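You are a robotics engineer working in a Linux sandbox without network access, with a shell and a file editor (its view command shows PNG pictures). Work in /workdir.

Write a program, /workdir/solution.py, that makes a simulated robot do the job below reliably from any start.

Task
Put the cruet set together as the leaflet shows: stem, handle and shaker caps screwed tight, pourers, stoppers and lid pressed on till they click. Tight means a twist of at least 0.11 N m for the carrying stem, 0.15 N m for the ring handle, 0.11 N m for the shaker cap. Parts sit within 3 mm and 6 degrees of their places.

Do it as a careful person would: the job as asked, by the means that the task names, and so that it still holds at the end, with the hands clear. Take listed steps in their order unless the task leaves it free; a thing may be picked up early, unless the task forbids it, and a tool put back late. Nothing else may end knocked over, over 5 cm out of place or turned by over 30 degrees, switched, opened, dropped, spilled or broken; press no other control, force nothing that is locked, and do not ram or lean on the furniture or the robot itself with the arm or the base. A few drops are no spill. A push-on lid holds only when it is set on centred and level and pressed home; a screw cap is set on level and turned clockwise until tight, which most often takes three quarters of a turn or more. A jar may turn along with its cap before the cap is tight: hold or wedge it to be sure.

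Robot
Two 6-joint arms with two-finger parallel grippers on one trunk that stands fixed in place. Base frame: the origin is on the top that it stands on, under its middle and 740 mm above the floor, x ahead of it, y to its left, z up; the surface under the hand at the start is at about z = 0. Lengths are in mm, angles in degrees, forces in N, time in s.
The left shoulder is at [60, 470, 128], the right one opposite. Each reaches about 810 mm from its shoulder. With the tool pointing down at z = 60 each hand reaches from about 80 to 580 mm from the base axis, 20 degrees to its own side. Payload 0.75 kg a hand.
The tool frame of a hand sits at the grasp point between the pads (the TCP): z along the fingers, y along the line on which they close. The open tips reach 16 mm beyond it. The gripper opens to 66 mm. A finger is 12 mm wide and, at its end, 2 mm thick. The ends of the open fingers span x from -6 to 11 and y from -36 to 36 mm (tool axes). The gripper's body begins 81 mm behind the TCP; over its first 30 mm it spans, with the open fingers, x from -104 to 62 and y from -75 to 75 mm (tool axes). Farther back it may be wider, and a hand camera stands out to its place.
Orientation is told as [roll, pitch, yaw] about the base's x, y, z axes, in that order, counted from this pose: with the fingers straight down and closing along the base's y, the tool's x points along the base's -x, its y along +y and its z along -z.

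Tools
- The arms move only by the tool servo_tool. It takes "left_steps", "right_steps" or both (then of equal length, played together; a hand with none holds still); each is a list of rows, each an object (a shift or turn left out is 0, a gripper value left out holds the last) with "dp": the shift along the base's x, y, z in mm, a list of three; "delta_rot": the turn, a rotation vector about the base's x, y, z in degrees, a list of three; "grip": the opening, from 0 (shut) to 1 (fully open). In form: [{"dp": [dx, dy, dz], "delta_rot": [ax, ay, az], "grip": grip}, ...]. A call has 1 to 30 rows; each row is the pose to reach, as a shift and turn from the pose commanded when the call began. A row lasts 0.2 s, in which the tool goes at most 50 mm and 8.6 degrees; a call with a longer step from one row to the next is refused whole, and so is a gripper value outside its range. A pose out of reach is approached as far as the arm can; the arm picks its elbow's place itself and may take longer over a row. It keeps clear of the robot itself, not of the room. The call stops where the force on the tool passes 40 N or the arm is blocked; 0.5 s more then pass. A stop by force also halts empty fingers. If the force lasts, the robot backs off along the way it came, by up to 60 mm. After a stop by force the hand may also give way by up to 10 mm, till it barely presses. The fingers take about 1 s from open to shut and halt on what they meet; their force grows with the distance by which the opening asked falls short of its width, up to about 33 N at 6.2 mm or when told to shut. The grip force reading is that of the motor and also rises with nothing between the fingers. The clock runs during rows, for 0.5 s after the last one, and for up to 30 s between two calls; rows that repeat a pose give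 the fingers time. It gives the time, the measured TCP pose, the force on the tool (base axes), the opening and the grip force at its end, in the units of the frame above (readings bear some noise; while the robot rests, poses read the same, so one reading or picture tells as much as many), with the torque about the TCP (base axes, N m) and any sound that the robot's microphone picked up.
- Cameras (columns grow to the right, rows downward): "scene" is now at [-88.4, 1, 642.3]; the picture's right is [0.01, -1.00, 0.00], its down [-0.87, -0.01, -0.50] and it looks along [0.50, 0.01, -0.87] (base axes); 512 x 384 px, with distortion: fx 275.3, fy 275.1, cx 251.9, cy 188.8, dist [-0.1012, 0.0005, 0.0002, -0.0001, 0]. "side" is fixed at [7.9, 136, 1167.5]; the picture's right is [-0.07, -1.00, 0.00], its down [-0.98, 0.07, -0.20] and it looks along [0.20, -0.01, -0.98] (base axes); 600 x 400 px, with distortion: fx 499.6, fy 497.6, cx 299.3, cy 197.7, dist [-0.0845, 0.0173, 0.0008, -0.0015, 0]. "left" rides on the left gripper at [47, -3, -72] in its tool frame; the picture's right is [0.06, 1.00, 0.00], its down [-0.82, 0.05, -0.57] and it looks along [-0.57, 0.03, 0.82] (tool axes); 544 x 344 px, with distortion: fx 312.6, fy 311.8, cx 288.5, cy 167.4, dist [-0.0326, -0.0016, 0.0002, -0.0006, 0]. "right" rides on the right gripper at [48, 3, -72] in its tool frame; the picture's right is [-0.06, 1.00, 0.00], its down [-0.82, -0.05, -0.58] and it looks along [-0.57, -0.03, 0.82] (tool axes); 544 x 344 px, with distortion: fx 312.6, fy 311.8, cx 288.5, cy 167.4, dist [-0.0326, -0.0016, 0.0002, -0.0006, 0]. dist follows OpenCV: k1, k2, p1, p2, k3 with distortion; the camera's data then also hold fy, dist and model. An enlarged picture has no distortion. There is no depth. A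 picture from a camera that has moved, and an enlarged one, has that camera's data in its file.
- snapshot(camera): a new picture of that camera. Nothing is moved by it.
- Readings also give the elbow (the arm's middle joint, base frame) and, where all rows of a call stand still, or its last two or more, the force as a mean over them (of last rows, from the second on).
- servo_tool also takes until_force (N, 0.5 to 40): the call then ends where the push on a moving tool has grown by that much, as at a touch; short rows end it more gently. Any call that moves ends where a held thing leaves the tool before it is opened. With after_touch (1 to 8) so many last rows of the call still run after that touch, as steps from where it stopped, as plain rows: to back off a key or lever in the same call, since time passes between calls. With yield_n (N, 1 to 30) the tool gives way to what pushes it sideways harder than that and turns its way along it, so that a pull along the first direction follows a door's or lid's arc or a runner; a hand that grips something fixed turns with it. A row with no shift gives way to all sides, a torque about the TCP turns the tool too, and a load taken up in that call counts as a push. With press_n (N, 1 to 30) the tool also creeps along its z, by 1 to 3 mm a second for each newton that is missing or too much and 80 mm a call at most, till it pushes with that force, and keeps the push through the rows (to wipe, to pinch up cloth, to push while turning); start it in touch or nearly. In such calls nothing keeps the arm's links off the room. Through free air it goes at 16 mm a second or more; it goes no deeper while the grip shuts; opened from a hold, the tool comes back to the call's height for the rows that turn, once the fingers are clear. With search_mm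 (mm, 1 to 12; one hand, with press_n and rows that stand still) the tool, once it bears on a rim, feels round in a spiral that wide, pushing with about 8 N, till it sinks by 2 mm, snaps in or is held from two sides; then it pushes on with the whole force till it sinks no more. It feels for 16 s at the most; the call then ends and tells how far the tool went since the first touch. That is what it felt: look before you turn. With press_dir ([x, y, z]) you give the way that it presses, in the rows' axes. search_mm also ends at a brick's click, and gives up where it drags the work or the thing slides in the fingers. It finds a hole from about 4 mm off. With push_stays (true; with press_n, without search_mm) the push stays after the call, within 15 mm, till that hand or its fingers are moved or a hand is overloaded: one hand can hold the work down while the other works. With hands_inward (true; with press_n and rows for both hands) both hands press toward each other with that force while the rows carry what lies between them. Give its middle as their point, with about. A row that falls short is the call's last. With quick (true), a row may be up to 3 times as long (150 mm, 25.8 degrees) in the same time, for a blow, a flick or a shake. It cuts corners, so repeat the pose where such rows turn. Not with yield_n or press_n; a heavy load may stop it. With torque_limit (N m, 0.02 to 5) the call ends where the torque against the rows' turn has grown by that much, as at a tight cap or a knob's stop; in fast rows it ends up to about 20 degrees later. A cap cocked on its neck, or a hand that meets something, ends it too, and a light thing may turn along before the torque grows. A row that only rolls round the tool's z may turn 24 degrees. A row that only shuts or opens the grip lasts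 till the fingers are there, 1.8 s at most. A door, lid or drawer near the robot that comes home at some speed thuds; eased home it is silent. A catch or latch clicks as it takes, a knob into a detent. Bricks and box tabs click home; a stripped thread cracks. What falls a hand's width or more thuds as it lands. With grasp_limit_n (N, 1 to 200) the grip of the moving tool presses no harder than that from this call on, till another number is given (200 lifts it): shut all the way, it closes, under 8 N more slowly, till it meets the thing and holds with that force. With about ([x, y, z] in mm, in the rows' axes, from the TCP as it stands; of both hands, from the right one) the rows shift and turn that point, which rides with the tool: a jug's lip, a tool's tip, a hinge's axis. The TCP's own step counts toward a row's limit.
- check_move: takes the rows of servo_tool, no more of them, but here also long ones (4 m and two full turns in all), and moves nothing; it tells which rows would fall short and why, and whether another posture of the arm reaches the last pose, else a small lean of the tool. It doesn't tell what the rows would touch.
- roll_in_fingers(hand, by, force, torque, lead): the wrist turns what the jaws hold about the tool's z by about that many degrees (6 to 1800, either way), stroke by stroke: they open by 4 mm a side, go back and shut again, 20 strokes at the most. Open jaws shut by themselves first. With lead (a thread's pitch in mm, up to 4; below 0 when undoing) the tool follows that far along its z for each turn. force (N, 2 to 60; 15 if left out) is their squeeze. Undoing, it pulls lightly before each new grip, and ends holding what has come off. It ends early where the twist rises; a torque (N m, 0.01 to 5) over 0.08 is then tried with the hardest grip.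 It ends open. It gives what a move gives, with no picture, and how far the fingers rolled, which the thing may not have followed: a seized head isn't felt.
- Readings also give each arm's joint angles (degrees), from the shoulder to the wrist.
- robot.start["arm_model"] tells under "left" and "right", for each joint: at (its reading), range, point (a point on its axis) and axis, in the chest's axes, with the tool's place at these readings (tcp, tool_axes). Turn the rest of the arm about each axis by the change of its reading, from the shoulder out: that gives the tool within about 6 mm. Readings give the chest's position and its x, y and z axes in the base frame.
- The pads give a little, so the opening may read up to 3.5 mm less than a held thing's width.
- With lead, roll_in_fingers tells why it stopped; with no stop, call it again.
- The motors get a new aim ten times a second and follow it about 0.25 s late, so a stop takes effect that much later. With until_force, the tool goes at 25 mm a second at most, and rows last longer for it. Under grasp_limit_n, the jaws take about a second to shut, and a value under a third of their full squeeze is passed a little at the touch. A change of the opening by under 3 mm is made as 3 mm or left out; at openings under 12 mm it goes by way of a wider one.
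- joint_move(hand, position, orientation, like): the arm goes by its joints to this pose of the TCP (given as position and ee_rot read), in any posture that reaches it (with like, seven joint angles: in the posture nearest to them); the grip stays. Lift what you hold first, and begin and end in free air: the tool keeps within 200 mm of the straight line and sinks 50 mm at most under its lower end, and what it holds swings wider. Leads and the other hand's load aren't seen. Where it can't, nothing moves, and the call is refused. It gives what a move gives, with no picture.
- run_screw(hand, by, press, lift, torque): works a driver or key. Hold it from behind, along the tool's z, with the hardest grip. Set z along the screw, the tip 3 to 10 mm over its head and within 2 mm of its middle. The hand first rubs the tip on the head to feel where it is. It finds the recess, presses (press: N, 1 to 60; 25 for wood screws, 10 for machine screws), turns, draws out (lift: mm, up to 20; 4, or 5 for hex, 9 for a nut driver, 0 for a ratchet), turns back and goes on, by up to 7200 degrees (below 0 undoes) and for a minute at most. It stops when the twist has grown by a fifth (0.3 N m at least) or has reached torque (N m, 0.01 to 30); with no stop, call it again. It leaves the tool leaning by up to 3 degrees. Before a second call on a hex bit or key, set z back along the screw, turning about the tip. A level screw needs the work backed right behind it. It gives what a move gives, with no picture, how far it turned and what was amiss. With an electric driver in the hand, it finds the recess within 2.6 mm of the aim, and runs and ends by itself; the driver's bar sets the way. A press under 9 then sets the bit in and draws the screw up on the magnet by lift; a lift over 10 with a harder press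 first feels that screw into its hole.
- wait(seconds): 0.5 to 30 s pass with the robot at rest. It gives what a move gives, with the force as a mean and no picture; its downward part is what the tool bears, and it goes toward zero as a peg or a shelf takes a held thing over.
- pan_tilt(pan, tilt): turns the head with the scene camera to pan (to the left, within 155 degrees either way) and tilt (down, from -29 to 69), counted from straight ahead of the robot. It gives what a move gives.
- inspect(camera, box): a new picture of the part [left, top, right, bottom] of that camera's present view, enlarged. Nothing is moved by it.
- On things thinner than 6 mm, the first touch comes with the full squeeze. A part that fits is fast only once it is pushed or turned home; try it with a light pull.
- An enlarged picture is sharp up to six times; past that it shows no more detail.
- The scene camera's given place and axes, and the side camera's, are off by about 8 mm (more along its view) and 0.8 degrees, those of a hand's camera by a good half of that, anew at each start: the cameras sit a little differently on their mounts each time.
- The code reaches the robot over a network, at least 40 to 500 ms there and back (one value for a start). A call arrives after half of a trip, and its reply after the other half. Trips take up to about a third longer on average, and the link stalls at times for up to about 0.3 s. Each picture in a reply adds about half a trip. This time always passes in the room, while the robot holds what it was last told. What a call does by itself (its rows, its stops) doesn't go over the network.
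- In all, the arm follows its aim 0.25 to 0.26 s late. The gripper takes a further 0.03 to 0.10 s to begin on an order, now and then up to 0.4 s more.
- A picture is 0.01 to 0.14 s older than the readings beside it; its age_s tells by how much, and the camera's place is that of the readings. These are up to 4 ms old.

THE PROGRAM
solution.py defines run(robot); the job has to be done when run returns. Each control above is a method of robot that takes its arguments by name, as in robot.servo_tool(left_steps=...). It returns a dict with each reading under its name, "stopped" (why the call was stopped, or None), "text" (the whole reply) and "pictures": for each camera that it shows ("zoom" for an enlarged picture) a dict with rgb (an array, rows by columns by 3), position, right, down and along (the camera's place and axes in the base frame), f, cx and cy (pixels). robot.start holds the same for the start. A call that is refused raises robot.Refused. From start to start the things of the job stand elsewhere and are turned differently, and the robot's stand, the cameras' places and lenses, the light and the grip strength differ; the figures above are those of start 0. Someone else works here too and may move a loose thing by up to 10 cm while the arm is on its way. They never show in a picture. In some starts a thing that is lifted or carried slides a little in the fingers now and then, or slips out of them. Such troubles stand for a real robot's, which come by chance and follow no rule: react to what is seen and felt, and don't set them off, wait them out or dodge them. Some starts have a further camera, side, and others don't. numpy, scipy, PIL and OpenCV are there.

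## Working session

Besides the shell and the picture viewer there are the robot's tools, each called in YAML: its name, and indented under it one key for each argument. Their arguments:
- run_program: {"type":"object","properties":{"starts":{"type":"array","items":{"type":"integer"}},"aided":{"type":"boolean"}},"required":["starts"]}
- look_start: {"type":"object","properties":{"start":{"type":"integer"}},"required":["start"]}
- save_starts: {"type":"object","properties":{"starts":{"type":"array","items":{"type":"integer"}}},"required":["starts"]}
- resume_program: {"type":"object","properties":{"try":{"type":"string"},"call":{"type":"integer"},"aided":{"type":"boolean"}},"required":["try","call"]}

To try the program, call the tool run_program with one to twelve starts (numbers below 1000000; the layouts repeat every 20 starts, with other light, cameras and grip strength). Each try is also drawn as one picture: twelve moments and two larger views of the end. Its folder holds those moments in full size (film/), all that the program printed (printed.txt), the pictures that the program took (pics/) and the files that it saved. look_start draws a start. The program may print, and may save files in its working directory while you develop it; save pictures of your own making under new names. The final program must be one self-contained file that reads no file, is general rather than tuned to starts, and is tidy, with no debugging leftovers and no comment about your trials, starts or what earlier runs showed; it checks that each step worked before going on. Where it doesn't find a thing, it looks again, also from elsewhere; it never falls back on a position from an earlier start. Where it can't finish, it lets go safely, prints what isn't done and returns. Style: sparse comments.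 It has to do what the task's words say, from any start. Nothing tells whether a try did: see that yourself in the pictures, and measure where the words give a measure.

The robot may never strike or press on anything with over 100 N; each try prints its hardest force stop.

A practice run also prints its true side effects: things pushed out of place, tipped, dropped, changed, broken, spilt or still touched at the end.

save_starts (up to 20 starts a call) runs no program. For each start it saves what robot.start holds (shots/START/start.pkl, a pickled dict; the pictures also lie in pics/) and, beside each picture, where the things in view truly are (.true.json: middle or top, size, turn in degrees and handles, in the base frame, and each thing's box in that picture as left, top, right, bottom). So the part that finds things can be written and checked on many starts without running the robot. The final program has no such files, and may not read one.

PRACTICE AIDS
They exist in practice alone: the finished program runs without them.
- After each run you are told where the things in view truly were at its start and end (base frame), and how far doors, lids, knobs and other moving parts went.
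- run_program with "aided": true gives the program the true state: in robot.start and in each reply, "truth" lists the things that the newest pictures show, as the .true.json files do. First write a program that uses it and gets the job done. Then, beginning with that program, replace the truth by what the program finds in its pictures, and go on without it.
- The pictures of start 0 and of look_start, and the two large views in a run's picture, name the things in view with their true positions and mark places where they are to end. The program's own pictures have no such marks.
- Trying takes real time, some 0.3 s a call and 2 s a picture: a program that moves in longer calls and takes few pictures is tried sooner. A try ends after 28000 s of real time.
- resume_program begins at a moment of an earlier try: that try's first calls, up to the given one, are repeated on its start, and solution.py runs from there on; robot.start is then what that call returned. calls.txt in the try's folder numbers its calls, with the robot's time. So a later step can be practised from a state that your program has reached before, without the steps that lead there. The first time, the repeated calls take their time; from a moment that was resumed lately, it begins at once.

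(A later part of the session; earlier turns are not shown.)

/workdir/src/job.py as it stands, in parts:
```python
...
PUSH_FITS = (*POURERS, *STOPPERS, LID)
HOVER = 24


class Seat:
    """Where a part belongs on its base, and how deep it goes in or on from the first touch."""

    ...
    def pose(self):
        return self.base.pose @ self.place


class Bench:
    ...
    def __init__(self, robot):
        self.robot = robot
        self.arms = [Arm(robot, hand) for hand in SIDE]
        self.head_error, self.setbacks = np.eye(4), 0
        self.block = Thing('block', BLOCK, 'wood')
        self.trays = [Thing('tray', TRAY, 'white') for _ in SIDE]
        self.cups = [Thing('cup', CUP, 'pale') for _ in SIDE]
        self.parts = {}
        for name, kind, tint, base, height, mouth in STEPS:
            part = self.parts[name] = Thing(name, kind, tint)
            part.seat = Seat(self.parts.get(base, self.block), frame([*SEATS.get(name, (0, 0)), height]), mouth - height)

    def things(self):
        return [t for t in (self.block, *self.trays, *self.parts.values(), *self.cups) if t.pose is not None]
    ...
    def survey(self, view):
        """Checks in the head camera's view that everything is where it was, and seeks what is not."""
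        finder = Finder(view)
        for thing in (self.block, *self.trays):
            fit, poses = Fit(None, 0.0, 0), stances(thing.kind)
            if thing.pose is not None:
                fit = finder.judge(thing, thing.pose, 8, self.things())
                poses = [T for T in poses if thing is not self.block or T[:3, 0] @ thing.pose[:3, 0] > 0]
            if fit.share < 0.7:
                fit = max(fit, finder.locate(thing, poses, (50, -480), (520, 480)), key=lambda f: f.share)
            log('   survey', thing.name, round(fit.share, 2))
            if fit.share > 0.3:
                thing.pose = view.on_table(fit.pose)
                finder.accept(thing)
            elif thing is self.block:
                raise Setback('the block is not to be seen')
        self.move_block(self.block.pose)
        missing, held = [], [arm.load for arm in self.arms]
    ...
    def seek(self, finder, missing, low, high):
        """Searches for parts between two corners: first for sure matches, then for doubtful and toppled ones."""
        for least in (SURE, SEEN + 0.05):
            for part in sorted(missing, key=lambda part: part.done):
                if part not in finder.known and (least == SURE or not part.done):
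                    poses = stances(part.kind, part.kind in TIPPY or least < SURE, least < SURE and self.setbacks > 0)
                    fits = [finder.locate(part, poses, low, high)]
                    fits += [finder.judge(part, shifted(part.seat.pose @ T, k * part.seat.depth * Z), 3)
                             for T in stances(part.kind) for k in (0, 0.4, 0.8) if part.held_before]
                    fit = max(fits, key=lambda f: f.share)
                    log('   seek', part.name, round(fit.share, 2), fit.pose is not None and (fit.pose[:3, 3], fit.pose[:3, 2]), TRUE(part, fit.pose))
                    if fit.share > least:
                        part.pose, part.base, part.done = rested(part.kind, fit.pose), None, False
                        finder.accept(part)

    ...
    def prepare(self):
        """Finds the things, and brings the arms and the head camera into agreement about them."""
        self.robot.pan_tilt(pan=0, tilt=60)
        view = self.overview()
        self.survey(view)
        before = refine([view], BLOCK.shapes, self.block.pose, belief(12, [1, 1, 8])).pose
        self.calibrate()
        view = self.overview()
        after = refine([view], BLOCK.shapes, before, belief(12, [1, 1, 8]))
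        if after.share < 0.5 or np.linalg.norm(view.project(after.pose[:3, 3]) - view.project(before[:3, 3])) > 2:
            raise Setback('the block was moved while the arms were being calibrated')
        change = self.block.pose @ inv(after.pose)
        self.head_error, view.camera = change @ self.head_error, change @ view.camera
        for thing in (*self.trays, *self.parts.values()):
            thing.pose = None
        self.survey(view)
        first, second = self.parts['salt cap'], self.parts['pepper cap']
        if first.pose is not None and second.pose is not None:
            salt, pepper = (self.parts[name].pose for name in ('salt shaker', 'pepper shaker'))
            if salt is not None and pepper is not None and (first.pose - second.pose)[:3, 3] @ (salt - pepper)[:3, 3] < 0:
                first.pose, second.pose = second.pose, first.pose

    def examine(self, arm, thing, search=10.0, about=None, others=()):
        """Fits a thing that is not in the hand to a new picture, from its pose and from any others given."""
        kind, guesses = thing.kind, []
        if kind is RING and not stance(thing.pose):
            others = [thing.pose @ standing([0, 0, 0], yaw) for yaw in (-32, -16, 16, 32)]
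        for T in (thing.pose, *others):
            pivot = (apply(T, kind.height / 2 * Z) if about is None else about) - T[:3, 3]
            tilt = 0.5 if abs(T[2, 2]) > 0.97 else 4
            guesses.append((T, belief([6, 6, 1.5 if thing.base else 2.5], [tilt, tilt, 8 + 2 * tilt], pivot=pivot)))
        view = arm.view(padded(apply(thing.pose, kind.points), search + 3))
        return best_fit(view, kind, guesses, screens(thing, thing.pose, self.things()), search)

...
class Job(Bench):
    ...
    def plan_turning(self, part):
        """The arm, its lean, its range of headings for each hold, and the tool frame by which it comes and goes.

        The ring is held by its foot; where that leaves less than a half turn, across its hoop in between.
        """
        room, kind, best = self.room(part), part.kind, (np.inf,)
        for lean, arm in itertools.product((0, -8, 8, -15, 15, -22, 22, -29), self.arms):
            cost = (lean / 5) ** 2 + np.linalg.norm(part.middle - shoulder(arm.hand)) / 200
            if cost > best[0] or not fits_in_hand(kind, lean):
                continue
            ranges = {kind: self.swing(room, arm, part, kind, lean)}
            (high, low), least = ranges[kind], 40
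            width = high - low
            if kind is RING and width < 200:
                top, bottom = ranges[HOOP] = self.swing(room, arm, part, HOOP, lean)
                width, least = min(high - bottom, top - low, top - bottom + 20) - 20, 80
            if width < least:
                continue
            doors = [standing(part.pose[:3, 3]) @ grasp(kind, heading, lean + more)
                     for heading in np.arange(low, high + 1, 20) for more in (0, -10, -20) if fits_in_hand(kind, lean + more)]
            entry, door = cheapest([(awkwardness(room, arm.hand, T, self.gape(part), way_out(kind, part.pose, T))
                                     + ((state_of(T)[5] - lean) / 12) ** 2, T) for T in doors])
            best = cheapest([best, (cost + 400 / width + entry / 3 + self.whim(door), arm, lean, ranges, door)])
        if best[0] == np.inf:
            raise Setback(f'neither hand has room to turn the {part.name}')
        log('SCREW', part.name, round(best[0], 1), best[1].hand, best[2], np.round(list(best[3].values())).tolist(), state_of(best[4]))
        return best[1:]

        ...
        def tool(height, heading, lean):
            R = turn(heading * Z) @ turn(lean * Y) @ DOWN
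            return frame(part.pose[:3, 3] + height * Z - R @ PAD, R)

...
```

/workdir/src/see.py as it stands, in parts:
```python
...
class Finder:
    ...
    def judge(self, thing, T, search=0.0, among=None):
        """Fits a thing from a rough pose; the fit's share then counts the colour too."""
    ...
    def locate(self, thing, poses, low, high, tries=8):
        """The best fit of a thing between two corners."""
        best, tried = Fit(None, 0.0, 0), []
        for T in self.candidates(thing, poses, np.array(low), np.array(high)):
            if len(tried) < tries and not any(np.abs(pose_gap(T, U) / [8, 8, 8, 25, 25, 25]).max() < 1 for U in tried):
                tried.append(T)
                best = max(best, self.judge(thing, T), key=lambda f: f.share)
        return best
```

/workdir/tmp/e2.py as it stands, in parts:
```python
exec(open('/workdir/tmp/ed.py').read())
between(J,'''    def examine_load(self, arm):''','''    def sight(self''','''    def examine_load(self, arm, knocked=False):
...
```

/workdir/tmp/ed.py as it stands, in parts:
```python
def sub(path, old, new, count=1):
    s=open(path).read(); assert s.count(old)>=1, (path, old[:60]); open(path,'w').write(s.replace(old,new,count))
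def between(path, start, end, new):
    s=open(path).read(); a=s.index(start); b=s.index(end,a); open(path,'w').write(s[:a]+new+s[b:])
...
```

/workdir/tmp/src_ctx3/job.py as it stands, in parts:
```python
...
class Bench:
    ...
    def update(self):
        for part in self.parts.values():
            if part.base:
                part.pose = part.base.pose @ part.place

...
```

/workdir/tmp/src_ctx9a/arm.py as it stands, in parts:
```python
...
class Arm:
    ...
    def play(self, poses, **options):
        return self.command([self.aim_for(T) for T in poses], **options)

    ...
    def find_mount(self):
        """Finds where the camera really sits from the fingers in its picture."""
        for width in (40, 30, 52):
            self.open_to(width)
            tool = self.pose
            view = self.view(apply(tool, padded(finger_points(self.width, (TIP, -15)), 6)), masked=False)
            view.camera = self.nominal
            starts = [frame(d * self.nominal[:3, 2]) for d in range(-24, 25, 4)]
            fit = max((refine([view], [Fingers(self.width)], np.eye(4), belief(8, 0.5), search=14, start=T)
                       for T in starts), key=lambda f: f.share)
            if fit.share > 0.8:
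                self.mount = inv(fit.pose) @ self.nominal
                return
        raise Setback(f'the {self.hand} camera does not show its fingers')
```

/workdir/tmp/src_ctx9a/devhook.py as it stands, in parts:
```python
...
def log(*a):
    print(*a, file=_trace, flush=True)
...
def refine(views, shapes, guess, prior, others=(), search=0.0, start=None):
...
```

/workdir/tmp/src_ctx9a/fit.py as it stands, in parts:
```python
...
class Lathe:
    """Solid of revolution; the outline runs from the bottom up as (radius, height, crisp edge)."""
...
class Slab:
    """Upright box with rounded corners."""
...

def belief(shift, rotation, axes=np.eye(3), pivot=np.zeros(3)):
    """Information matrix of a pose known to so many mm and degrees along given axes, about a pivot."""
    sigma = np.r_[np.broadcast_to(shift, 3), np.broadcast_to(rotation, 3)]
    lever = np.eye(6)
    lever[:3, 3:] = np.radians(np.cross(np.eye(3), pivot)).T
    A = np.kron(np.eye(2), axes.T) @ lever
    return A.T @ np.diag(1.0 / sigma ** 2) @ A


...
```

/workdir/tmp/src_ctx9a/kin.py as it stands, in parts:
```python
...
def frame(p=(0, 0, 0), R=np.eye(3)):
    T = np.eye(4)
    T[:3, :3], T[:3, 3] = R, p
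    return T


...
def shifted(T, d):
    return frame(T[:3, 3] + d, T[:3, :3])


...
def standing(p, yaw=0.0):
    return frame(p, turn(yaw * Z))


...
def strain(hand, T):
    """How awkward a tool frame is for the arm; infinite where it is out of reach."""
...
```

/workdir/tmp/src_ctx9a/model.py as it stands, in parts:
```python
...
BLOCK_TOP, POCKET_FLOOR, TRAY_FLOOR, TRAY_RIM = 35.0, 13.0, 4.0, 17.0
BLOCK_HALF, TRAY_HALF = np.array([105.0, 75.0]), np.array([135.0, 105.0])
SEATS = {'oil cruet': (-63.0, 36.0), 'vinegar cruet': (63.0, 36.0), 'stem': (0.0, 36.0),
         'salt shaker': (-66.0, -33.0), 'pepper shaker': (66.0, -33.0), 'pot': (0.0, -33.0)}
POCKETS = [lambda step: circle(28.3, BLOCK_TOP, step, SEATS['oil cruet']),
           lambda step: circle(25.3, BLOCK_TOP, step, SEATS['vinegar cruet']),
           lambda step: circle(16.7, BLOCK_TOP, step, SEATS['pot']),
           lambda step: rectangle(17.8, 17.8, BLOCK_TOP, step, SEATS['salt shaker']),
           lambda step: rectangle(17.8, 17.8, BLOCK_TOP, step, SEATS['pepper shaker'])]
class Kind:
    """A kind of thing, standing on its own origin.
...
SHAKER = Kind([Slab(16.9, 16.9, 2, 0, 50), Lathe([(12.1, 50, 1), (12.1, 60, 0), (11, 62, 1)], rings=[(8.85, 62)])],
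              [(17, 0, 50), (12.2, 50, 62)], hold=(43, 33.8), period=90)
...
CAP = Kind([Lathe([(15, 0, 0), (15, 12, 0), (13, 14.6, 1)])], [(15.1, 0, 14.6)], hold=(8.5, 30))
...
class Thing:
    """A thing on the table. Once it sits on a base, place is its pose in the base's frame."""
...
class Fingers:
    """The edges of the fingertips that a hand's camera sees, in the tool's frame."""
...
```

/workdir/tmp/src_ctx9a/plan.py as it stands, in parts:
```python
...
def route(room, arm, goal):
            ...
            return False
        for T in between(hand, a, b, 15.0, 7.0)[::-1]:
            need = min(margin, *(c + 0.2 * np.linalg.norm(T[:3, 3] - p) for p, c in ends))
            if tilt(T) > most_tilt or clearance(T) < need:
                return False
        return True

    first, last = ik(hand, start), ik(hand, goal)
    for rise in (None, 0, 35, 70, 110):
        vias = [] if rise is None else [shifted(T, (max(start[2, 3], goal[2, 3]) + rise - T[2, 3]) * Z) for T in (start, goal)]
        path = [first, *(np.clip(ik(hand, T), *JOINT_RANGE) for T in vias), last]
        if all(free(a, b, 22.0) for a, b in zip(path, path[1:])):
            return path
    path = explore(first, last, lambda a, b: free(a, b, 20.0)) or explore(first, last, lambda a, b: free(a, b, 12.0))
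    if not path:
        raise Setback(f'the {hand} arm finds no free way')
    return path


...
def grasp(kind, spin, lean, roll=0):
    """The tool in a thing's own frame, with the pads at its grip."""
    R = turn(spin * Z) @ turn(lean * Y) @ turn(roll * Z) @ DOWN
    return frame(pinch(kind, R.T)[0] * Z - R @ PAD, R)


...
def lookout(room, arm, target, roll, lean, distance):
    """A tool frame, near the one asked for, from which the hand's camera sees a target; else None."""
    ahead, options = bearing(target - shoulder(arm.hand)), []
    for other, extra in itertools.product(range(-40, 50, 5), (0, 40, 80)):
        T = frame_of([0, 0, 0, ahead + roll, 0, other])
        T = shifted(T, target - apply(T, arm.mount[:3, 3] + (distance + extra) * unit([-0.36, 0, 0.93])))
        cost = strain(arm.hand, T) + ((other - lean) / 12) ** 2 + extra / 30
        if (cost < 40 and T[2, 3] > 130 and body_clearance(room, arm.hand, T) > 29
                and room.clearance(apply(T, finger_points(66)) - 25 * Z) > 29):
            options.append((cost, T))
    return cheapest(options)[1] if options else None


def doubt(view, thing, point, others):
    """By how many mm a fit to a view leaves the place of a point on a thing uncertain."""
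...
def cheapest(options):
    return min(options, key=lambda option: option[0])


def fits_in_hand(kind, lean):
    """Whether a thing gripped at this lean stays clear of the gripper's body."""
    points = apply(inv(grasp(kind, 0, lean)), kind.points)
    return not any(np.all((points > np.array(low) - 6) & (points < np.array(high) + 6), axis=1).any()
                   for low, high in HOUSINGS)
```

```bash
cd /workdir && python3 build.py && python3 -m pyflakes solution.py 2>&1 | head; awk 'length>120' solution.py | wc -l; awk 'length>125' solution.py | cut -c1-200; sed -n 1,130p src/fit.py
```

```text
1913 lines
python3.13: No module named pyflakes
11
        vias = [] if rise is None else [shifted(T, (max(start[2, 3], goal[2, 3]) + rise - T[2, 3]) * Z) for T in (start, goal)]
            options.append((error ** 2 + (np.linalg.norm(shift) / 110) ** 2 + 0.3 * shift.any() + strain(arm.hand, T) / 12, T, error))
                     for heading in np.arange(low, high + 1, 20) for more in (0, -10, -20) if fits_in_hand(kind, lean + more)]


# ---------------------------------------------------------------- shapes

class Lathe:
    """Solid of revolution; the outline runs from the bottom up as (radius, height, crisp edge)."""

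    def __init__(self, outline, rings=(), at=(0.0, 0.0)):
        self.r, self.z, self.crisp = np.array(outline, float).T
        self.rings, self.at = rings, np.array([*at, 0.0])
        self.rising = self.z + 1e-6 * np.arange(len(self.z))

    def inside(self, p, margin):
        p = p - self.at
        z = p[..., 2]
        return ((z > self.z[0] - margin) & (z < self.z[-1] + margin)
                & (np.hypot(p[..., 0], p[..., 1]) < np.interp(z, self.rising, self.r) + margin))

    def contour(self, eye, step):
        eye = eye - self.at
        r, z = np.r_[0, self.r, 0], np.r_[self.z[0], self.z, self.z[-1]]
        dr, dz = np.diff(r), np.diff(z)
        rho, facing = max(np.hypot(eye[0], eye[1]), 1e-6), np.arctan2(eye[1], eye[0])
        out = [circle(rr, zz, step) for rr, zz in self.rings]
        for i in range(1, len(r) - 1):
            P, D = circle(r[i], z[i], step)
            toward = (P[:, :2] @ eye[:2]) / r[i] - r[i]
            below, above = (dz[k] * toward - dr[k] * (eye[2] - z[i]) > 0 for k in (i - 1, i))
            keep = (below | above) if self.crisp[i - 1] else (below ^ above)
            out.append((P[keep], D[keep]))
            c = (r[i] - dr[i] / dz[i] * (z[i] - eye[2])) / rho if dz[i] > 1e-6 else 2
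            if abs(c) < 1:
                for a in facing + np.array([-1, 1]) * np.arccos(c):
                    u = np.array([np.cos(a), np.sin(a), 0])
                    out.append(line(u * r[i] + Z * z[i], u * r[i + 1] + Z * z[i + 1], step))
        P, D = join(out)
        return P + self.at, D


class Slab:
    """Upright box with rounded corners."""

    def __init__(self, half_x, half_y, corner, low, high, lines=()):
        self.half, self.corner, self.low, self.high = np.array([half_x, half_y]), corner, low, high
        self.lines = lines

    def inside(self, p, margin):
        over = np.maximum(np.abs(p[..., :2]) - (self.half - self.corner), 0)
        return ((p[..., 2] > self.low - margin) & (p[..., 2] < self.high + margin)
                & (np.hypot(over[..., 0], over[..., 1]) < self.corner + margin))

    def contour(self, eye, step):
        out = [make(step) for make in self.lines]
        for z in (self.low, self.high):
            P, D = rectangle(*self.half, z, step, trim=self.corner)
            seen = (np.cross(D, Z) * (eye - P)).sum(1) > 0
            keep = seen | ((eye[2] > z) == (z == self.high))
            out.append((P[keep], D[keep]))
        posts = np.array([[1, 1], [-1, 1], [-1, -1], [1, -1]]) * (self.half - self.corner)
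        ahead = unit(-eye[:2])
        across = np.array([-ahead[1], ahead[0]])
        if np.any(np.abs(eye[:2]) > self.half):
            for s in (-1, 1):
                rel = posts - eye[:2]
                k = np.argmax(np.arctan2(s * rel @ across, rel @ ahead))
                c = posts[k] + s * self.corner * unit([-rel[k, 1], rel[k, 0]])
                out.append(line(np.r_[c, self.low + 1], np.r_[c, self.high - 1], step))
        return join(out)


class Hoop:
    """Torus that stands in the x-z plane."""

    def __init__(self, radius, tube, height):
        self.radius, self.tube, self.height = radius, tube, height

    def inside(self, p, margin):
        return np.hypot(np.hypot(p[..., 0], p[..., 2] - self.height) - self.radius, p[..., 1]) < self.tube + margin

    def contour(self, eye, step):
        C, D = (v[:, [0, 2, 1]] for v in circle(self.radius, 0, step))
        C = C + Z * self.height
        rays = (C - eye) / np.linalg.norm(C - eye, axis=1)[:, None]
        n = np.cross(D, rays)
        slant = np.linalg.norm(n, axis=1)
        keep = slant > 0.35
        out = [(C[keep] + s * self.tube * n[keep] / slant[keep, None], D[keep]) for s in (-1, 1)]
        for i in np.flatnonzero(~keep & (slant <= np.roll(slant, 1)) & (slant < np.roll(slant, -1))):
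            side = unit(np.cross(rays[i], Y))
            P, along = (v @ [side, np.cross(rays[i], side), rays[i]] for v in circle(self.tube, 0, step / 2))
            out.append((C[i] + P, along))
        return join(out)


def circle(r, z, step, at=(0.0, 0.0)):
    a = np.linspace(0, 2 * np.pi, max(8, int(2 * np.pi * r / step)), endpoint=False)
    c, s = np.cos(a), np.sin(a)
    return np.column_stack([at[0] + r * c, at[1] + r * s, z + 0 * a]), np.column_stack([-s, c, 0 * a])


def line(a, b, step):
    n = max(1, int(round(np.linalg.norm(b - a) / step)))
    return a + np.outer((np.arange(n) + 0.5) / n, b - a), np.tile(unit(b - a), (n, 1))


def rectangle(hx, hy, z, step, at=(0.0, 0.0), trim=1.5):
    c = np.array([[hx, hy, z], [-hx, hy, z], [-hx, -hy, z], [hx, -hy, z]]) + [*at, 0]
    return join([line(a + trim * unit(b - a), b - trim * unit(b - a), step) for a, b in zip(c, np.roll(c, -1, 0))])


def join(pieces):
    return np.concatenate([p for p, _ in pieces]), np.concatenate([d for _, d in pieces])


MARCH = np.array([1, 2, 3.5, 5, 7, 10, 13, 17, 21, 26, 32, 39, 47, 56, 66, 78, 92, 108, 126])


def hidden(shapes, P, eye, margin):
    """Which points the shapes hide; each ray is probed near its point and where it passes the shapes."""
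    rays = eye - P
    rays /= np.linalg.norm(rays, axis=1)[:, None]
    lead = np.maximum(-(P * rays).sum(1, keepdims=True) - 25, 0)
    steps = np.c_[MARCH + 0 * lead, MARCH + lead] if lead.max(initial=0) > 15 else MARCH[None]
    pts = P[:, None] + steps[..., None] * rays[:, None]
    return np.any([s.inside(pts, margin).any(1) for s in shapes], axis=0)


def outline(shapes, eye, step):
    """Edge points and their directions, as seen from an eye in the thing's own frame."""
    P, D = join([s.contour(eye, step) for s in shapes])
```

```bash
cd /workdir && cat > lint.py <<'EOF'
import ast,re,collections
src=open('solution.py').read(); tree=ast.parse(src)
words=collections.Counter(re.findall(r'[A-Za-z_]\w*',src))
for n in ast.walk(tree):
    if isinstance(n,(ast.FunctionDef,ast.ClassDef)) and words[n.name]<2 and not n.name.startswith('__') and n.name!='run': print('unused def',n.name)
    if isinstance(n,(ast.Import,ast.ImportFrom)):
        for a in n.names:
            if words[(a.asname or a.name).split('.')[0]]<2: print('unused import',a.name)
    if isinstance(n,ast.FunctionDef):
        st=collections.Counter(); ld=set()
        for m in ast.walk(n):
            if isinstance(m,ast.Name): (st.update([m.id]) if isinstance(m.ctx,ast.Store) else ld.add(m.id))
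        for a in n.args.args:
            if a.arg not in ld and a.arg!='self': print('unused arg',n.name,a.arg)
        for k in st:
            if k not in ld and k!='_': print('unused local',n.name,k)
for n in tree.body:
    if isinstance(n,ast.Assign):
        for m in ast.walk(n):
            if isinstance(m,ast.Name) and isinstance(m.ctx,ast.Store) and words[m.id]<2: print('unused global',m.id)
attrs=collections.Counter(); reads=set()
for m in ast.walk(tree):
    if isinstance(m,ast.Attribute): (attrs.update([m.attr]) if isinstance(m.ctx,ast.Store) else reads.add(m.attr))
print('write-only attrs',[a for a in attrs if a not in reads])
for i,l in enumerate(src.split('\n'),1):
    if len(l)>120: print(i,len(l),l.strip()[:150])
EOF
python3 lint.py; sed -n 1,20p solution.py; cat build.py
```

```text
unused arg inside margin
unused arg contour eye
write-only attrs []
525 121 BLOCK = Kind([Slab(*BLOCK_HALF, 8, 0, BLOCK_TOP, POCKETS), Lathe([(2.9, BLOCK_TOP, 0), (2.9, 46, 1)], at=SEATS['stem'])],
560 121 out = [(*T[:2, 3], bearing(T[:, 0]), *TRAY_HALF, 0, TRAY_FLOOR - 3), (*T[:2, 3], 0, 0, 0, 1, TRAY_FLOOR + 5)]
858 127 vias = [] if rise is None else [shifted(T, (max(start[2, 3], goal[2, 3]) + rise - T[2, 3]) * Z) for T in (start, goal)]
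986 134 options.append((error ** 2 + (np.linalg.norm(shift) / 110) ** 2 + 0.3 * shift.any() + strain(arm.hand, T) / 12, T, error))
1074 121 fit = max([fit] + [refine([view], kind.shapes, T, prior, screen, 1.0, U) for U in starts], key=lambda f: f.share)
1258 121 part.seat = Seat(self.parts.get(base, self.block), frame([*SEATS.get(name, (0, 0)), height]), mouth - height)
1384 121 for posture in ((0, 0, 290), (-70, -20, 260), (-140, 15, 270), (0, -35, 240), (70, 10, 260), (140, 25, 290)):
1422 122 if salt is not None and pepper is not None and (first.pose - second.pose)[:3, 3] @ (salt - pepper)[:3, 3] < 0:
1544 124 for target in ((60, 0, 0), start[:3, 3], (400, 0, 0), (200, 130, 0), (200, -130, 0), (300, 400, 0), (300, -400, 0)):
1743 126 for heading in np.arange(low, high + 1, 20) for more in (0, -10, -20) if fits_in_hand(kind, lean + more)]
1772 124 if arm.play([tool(*(here + (goal - here) * k)) for k in np.linspace(0, 1, 2 + int(max(abs(goal - here)) / 8))]):
"""Puts the cruet set together with two arms, a head camera and the two hand cameras.

Lengths are in mm and angles in degrees. Poses are 4 x 4 frames in the base frame.
"""
import contextlib
import itertools

import cv2
import numpy as np
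from scipy import optimize
from scipy.spatial.transform import Rotation

# ---------------------------------------------------------------- frames and kinematics

X, Y, Z = np.eye(3)
DOWN = np.diag([-1.0, 1.0, -1.0])
SIDE = {'left': 1.0, 'right': -1.0}
UPPER, FORE, WRIST, ELBOW_SET = 305.94, 300.0, 199.7, 11.31
JOINT_RANGE = np.array([[-166, -95, 28.5, -166, 18, -166], [166, 66, 160, 166, 119, 166]])

import sys,re
mods=['kin','fit','model','arm','plan','see','job']
code=''.join(open(f'/workdir/src/{m}.py').read() for m in mods)
if len(sys.argv)==1:
    code=''.join(l for l in code.splitlines(True) if not re.match(r'\s*log\(',l) and not l.rstrip().endswith('# dev'))
for extra in sys.argv[1:]: code+=open(extra).read()
compile(code,'solution.py','exec')
open('/workdir/solution.py','w').write(code)
print(len(code.split('\n')),'lines')
```

```bash
cd /workdir && cat > tmp/x.py <<'EOF'
exec(open('/workdir/tmp/ed.py').read())
sub(M,"BLOCK = Kind([Slab(*BLOCK_HALF, 8, 0, BLOCK_TOP, POCKETS), Lathe(","BLOCK = Kind([Slab(*BLOCK_HALF, 8, 0, BLOCK_TOP, POCKETS),\n              Lathe(")
sub(M,"TRAY_FLOOR - 3), (*T[:2, 3], 0, 0, 0, 1,","TRAY_FLOOR - 3),\n                   (*T[:2, 3], 0, 0, 0, 1,")
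sub(P,"""    for rise in (None, 0, 35, 70, 110):
        vias = [] if rise is None else [shifted(T, (max(start[2, 3], goal[2, 3]) + rise - T[2, 3]) * Z) for T in (start, goal)]
""","""    for top in (None, *(max(start[2, 3], goal[2, 3]) + rise for rise in (0, 35, 70, 110))):
        vias = [] if top is None else [shifted(T, (top - T[2, 3]) * Z) for T in (start, goal)]
""")
between(P,"            options.append((error ** 2","    return cheapest(options)[1]\n\n\ndef cheapest","""            detour = (np.linalg.norm(shift) / 110) ** 2 + 0.3 * shift.any()
            options.append((error ** 2 + detour + strain(arm.hand, T) / 12, T))
    log('   vantage', (cheapest(options)[1] - hover)[:3, 3])
""")
sub(S,"""        fit = max([fit] + [refine([view], kind.shapes, T, prior, screen, 1.0, U) for U in starts], key=lambda f: f.share)
""","""        fit = best_of(fit, *(refine([view], kind.shapes, T, prior, screen, 1.0, U) for U in starts))
""")
sub(S,"best = max(best, self.judge(thing, T), key=lambda f: f.share)","best = best_of(best, self.judge(thing, T))")
sub(J,"fit = max(fit, finder.locate(thing, poses, (50, -480), (520, 480)), key=lambda f: f.share)","fit = best_of(fit, finder.locate(thing, poses, (50, -480), (520, 480)))")
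sub(J,"fit = max(fits, key=lambda f: f.share)","fit = best_of(*fits)")
sub(A,"""            fit = max((refine([view], [Fingers(self.width)], np.eye(4), belief(8, 0.5), search=14, start=T)
                       for T in starts), key=lambda f: f.share)
""","""            fit = best_of(*(refine([view], [Fingers(self.width)], np.eye(4), belief(8, 0.5), search=14, start=T)
                            for T in starts))
""")
sub(F,"def belief(","def best_of(*fits):\n    return max(fits, key=lambda fit: fit.share)\n\n\ndef belief(")
sub(J,"""            part = self.parts[name] = Thing(name, kind, tint)
            part.seat = Seat(self.parts.get(base, self.block), frame([*SEATS.get(name, (0, 0)), height]), mouth - height)
""","""            part = self.parts[name] = Thing(name, kind, tint)
            place = frame([*SEATS.get(name, (0, 0)), height])
            part.seat = Seat(self.parts.get(base, self.block), place, mouth - height)
""")
sub(J,"for posture in ((0, 0, 290), (-70, -20, 260), (-140, 15, 270), (0, -35, 240), (70, 10, 260), (140, 25, 290)):","for posture in POSTURES:")
sub(J,"HOVER = 24\n","""HOVER = 24
POSTURES = [  # roll, lean and distance of a hand's camera in the calibration views
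    (0, 0, 290), (-70, -20, 260), (-140, 15, 270), (0, -35, 240), (70, 10, 260), (140, 25, 290)]
CLEARINGS = [(60, 0, 0), (400, 0, 0), (200, 130, 0), (200, -130, 0), (300, 400, 0), (300, -400, 0)]
""")
sub(J,"for target in ((60, 0, 0), start[:3, 3], (400, 0, 0), (200, 130, 0), (200, -130, 0), (300, 400, 0), (300, -400, 0)):","for target in (start[:3, 3], *CLEARINGS):")
between(J,"        first, second = self.parts['salt cap']","    def examine(","""        salt, pepper, first, second = pairs = [part for part in self.parts.values() if part.kind in (SHAKER, CAP)]
        if all(part.pose is not None for part in pairs):
            if (first.middle - second.middle) @ (salt.middle - pepper.middle) < 0:
                first.pose, second.pose = second.pose, first.pose

""")
sub(J,"""            doors = [standing(part.pose[:3, 3]) @ grasp(kind, heading, lean + more)
                     for heading in np.arange(low, high + 1, 20) for more in (0, -10, -20) if fits_in_hand(kind, lean + more)]
""","""            leans = [lean + more for more in (0, -10, -20) if fits_in_hand(kind, lean + more)]
            doors = [standing(part.pose[:3, 3]) @ grasp(kind, heading, other)
                     for heading in np.arange(low, high + 1, 20) for other in leans]
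""")
sub(J,"""            if arm.play([tool(*(here + (goal - here) * k)) for k in np.linspace(0, 1, 2 + int(max(abs(goal - here)) / 8))]):
""","""            if arm.play([tool(*state) for state in np.linspace(here, goal, 2 + int(max(abs(goal - here)) / 8))]):
""")
EOF
python3 - < tmp/x.py; python3 build.py && python3 lint.py; python3 build.py src/devhook.py; cat tmp/m.py; (time K=0 python3 - < tmp/m.py) 2>&1 | tail -8 | cut -c1-250
```

```text
1924 lines
unused arg inside margin
unused arg contour eye
write-only attrs []
2056 lines
import mock,sys,os
for s in range(int(os.environ['K']),20,2): mock.trial(s,None,7)
  File "/workdir/mock.py", line 93, in trial
    if a[0] == '   vantage' and (np.any(a[3]) or a[1] > 1): out.append(f'V {nm}({ln}) {a[1]}>{a[2]} {np.linalg.norm(a[3][:2]):.0f}')
                                        ~^^^
IndexError: tuple index out of range

real	0m12.159s
user	0m12.221s
sys	0m0.108s
```

```bash
cd /workdir && sed -i "/if a\[0\] == '   vantage'/d" mock.py && nproc && (K=0 python3 - < tmp/m.py > tmp/m0.txt 2>&1 & K=1 python3 - < tmp/m.py > tmp/m1.txt 2>&1; wait); cat tmp/m0.txt tmp/m1.txt | cut -c1-260 | tail -24
```

```text
2
0 None t=979 calls=533 pics=227 cpu=10 salt shaker(l,30) 9; SCREW salt cap 7.0 r lean -8 [170]; SCREW pepper cap 7.5 r lean -8 [170]
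2 None t=995 calls=547 pics=232 cpu=23 oil pourer(l,90) 13 ends VIA [417. 222.] (direct 28.5); vinegar stopper(r,88) 9; SCREW salt cap 7.8 l lean -8 [170]; SCREW pepper cap 7.4 r lean -8 [170]
4 None t=962 calls=538 pics=234 cpu=8 SCREW salt cap 7.4 l lean -8 [170]; SCREW pepper cap 6.9 r lean -8 [200]; ring(r,15) 8; SCREW ring 15.6 r lean -15 [140, 120]
6 None t=939 calls=514 pics=226 cpu=8 SCREW salt cap 7.5 l lean -8 [160]; SCREW pepper cap 6.7 r lean -8 [200]
8 None t=994 calls=532 pics=226 cpu=10 vinegar stopper(r,93) 9; SCREW salt cap 7.4 r lean 8 [170]; SCREW pepper cap 7.0 r lean 8 [180]
10 None t=1011 calls=534 pics=230 cpu=13 vinegar pourer(r,73) 8; vinegar stopper(r,83) 12; salt shaker(l,15) 14  VIA [200. 180.] (direct 15.0); pepper shaker(r,5) 12; SCREW salt cap 7.1 l lean -8 [170]; SCREW pepper cap 6.6 r lean -8 [200]
12 None t=941 calls=513 pics=226 cpu=8 SCREW salt cap 7.2 l lean -8 [170]; SCREW pepper cap 6.8 r lean -8 [200]
14 None t=959 calls=520 pics=225 cpu=29 oil pourer(l,68) 8; vinegar pourer(r,63) 14; salt shaker(l,30) 9; SCREW salt cap 7.4 r lean -8 [160]; SCREW pepper cap 7.0 r lean -8 [190]; ring(r,35) 14
16 None t=1037 calls=562 pics=235 cpu=31 oil stopper(l,90) 13 ends VIA [298. 389.] (direct 98.7); vinegar stopper(r,90) 10  VIA [ 338. -349.] (direct 14.2); salt shaker(l,30) 10; SCREW salt cap 7.2 r lean -8 [160]; SCREW pepper cap 7.1 r lean -8 [180]
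18 None t=1008 calls=537 pics=230 cpu=13 vinegar pourer(r,63) 12; SCREW salt cap 7.3 r lean -8 [170]; SCREW pepper cap 7.4 r lean -8 [180]; ring(r,15) 13  VIA [160. 120.] (direct 16.4)
1 None t=953 calls=521 pics=226 cpu=8 vinegar stopper(r,83) 13; SCREW salt cap 7.4 l lean -8 [170]; SCREW pepper cap 6.7 r lean -8 [200]
3 None t=1017 calls=534 pics=229 cpu=13 vinegar pourer(r,68) 11; vinegar stopper(r,83) 12; salt shaker(l,15) 14  VIA [200. 180.] (direct 15.7); SCREW salt cap 7.0 l lean -8 [170]; SCREW pepper cap 6.7 r lean -8 [210]
5 None t=1018 calls=545 pics=228 cpu=10 oil stopper(l,88) 12; SCREW salt cap 7.1 r lean -8 [170]; SCREW pepper cap 7.7 r lean -8 [160]
7 None t=953 calls=514 pics=225 cpu=8 vinegar pourer(r,73) 8; vinegar stopper(r,78) 7; SCREW salt cap 7.5 l lean -8 [170]; SCREW pepper cap 6.6 r lean -8 [200]
9 None t=1002 calls=550 pics=234 cpu=17 vinegar pourer(r,90) 9  VIA [ 246. -168.] (direct 15.1); salt shaker(l,0) 15  VIA [200. 120.] (direct 15.7); SCREW salt cap 7.1 r lean -8 [170]; SCREW pepper cap 7.5 r lean -8 [170]; ring(r,15) 7
11 None t=1003 calls=543 pics=231 cpu=14 vinegar stopper(r,90) 10  VIA [ 318. -349.] (direct 14.0); SCREW salt cap 7.4 l lean -8 [170]; SCREW pepper cap 6.6 r lean -8 [200]
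13 None t=1033 calls=572 pics=239 cpu=33 oil pourer(l,90) 13 ends VIA [297. 382.] (direct 45.9); vinegar stopper(r,90) 10  VIA [ 198. -111.] (direct 17.3); SCREW salt cap 7.5 r lean -8 [170]; SCREW pepper cap 7.2 r lean -8 [200]; ring(r,0) 12  VIA [ 200. -100.
15 None t=1045 calls=563 pics=238 cpu=32 oil pourer(l,90) 16  VIA [389. 376.] (direct 19.7); vinegar stopper(r,93) 10; pepper shaker(r,5) 10  VIA [100.   0.] (direct inf); SCREW salt cap 7.9 l lean -8 [150]; SCREW pepper cap 6.6 l lean -8 [210]; ring(r,5) 12  
17 None t=953 calls=520 pics=225 cpu=8 SCREW salt cap 7.7 l lean -8 [160]; SCREW pepper cap 6.7 r lean -8 [210]
19 None t=943 calls=518 pics=226 cpu=9 SCREW salt cap 7.5 l lean -8 [170]; SCREW pepper cap 6.6 r lean -8 [200]
```

```bash
cd /workdir && python3 build.py && cp solution.py tmp/final_a.py
```

```text
1924 lines
```

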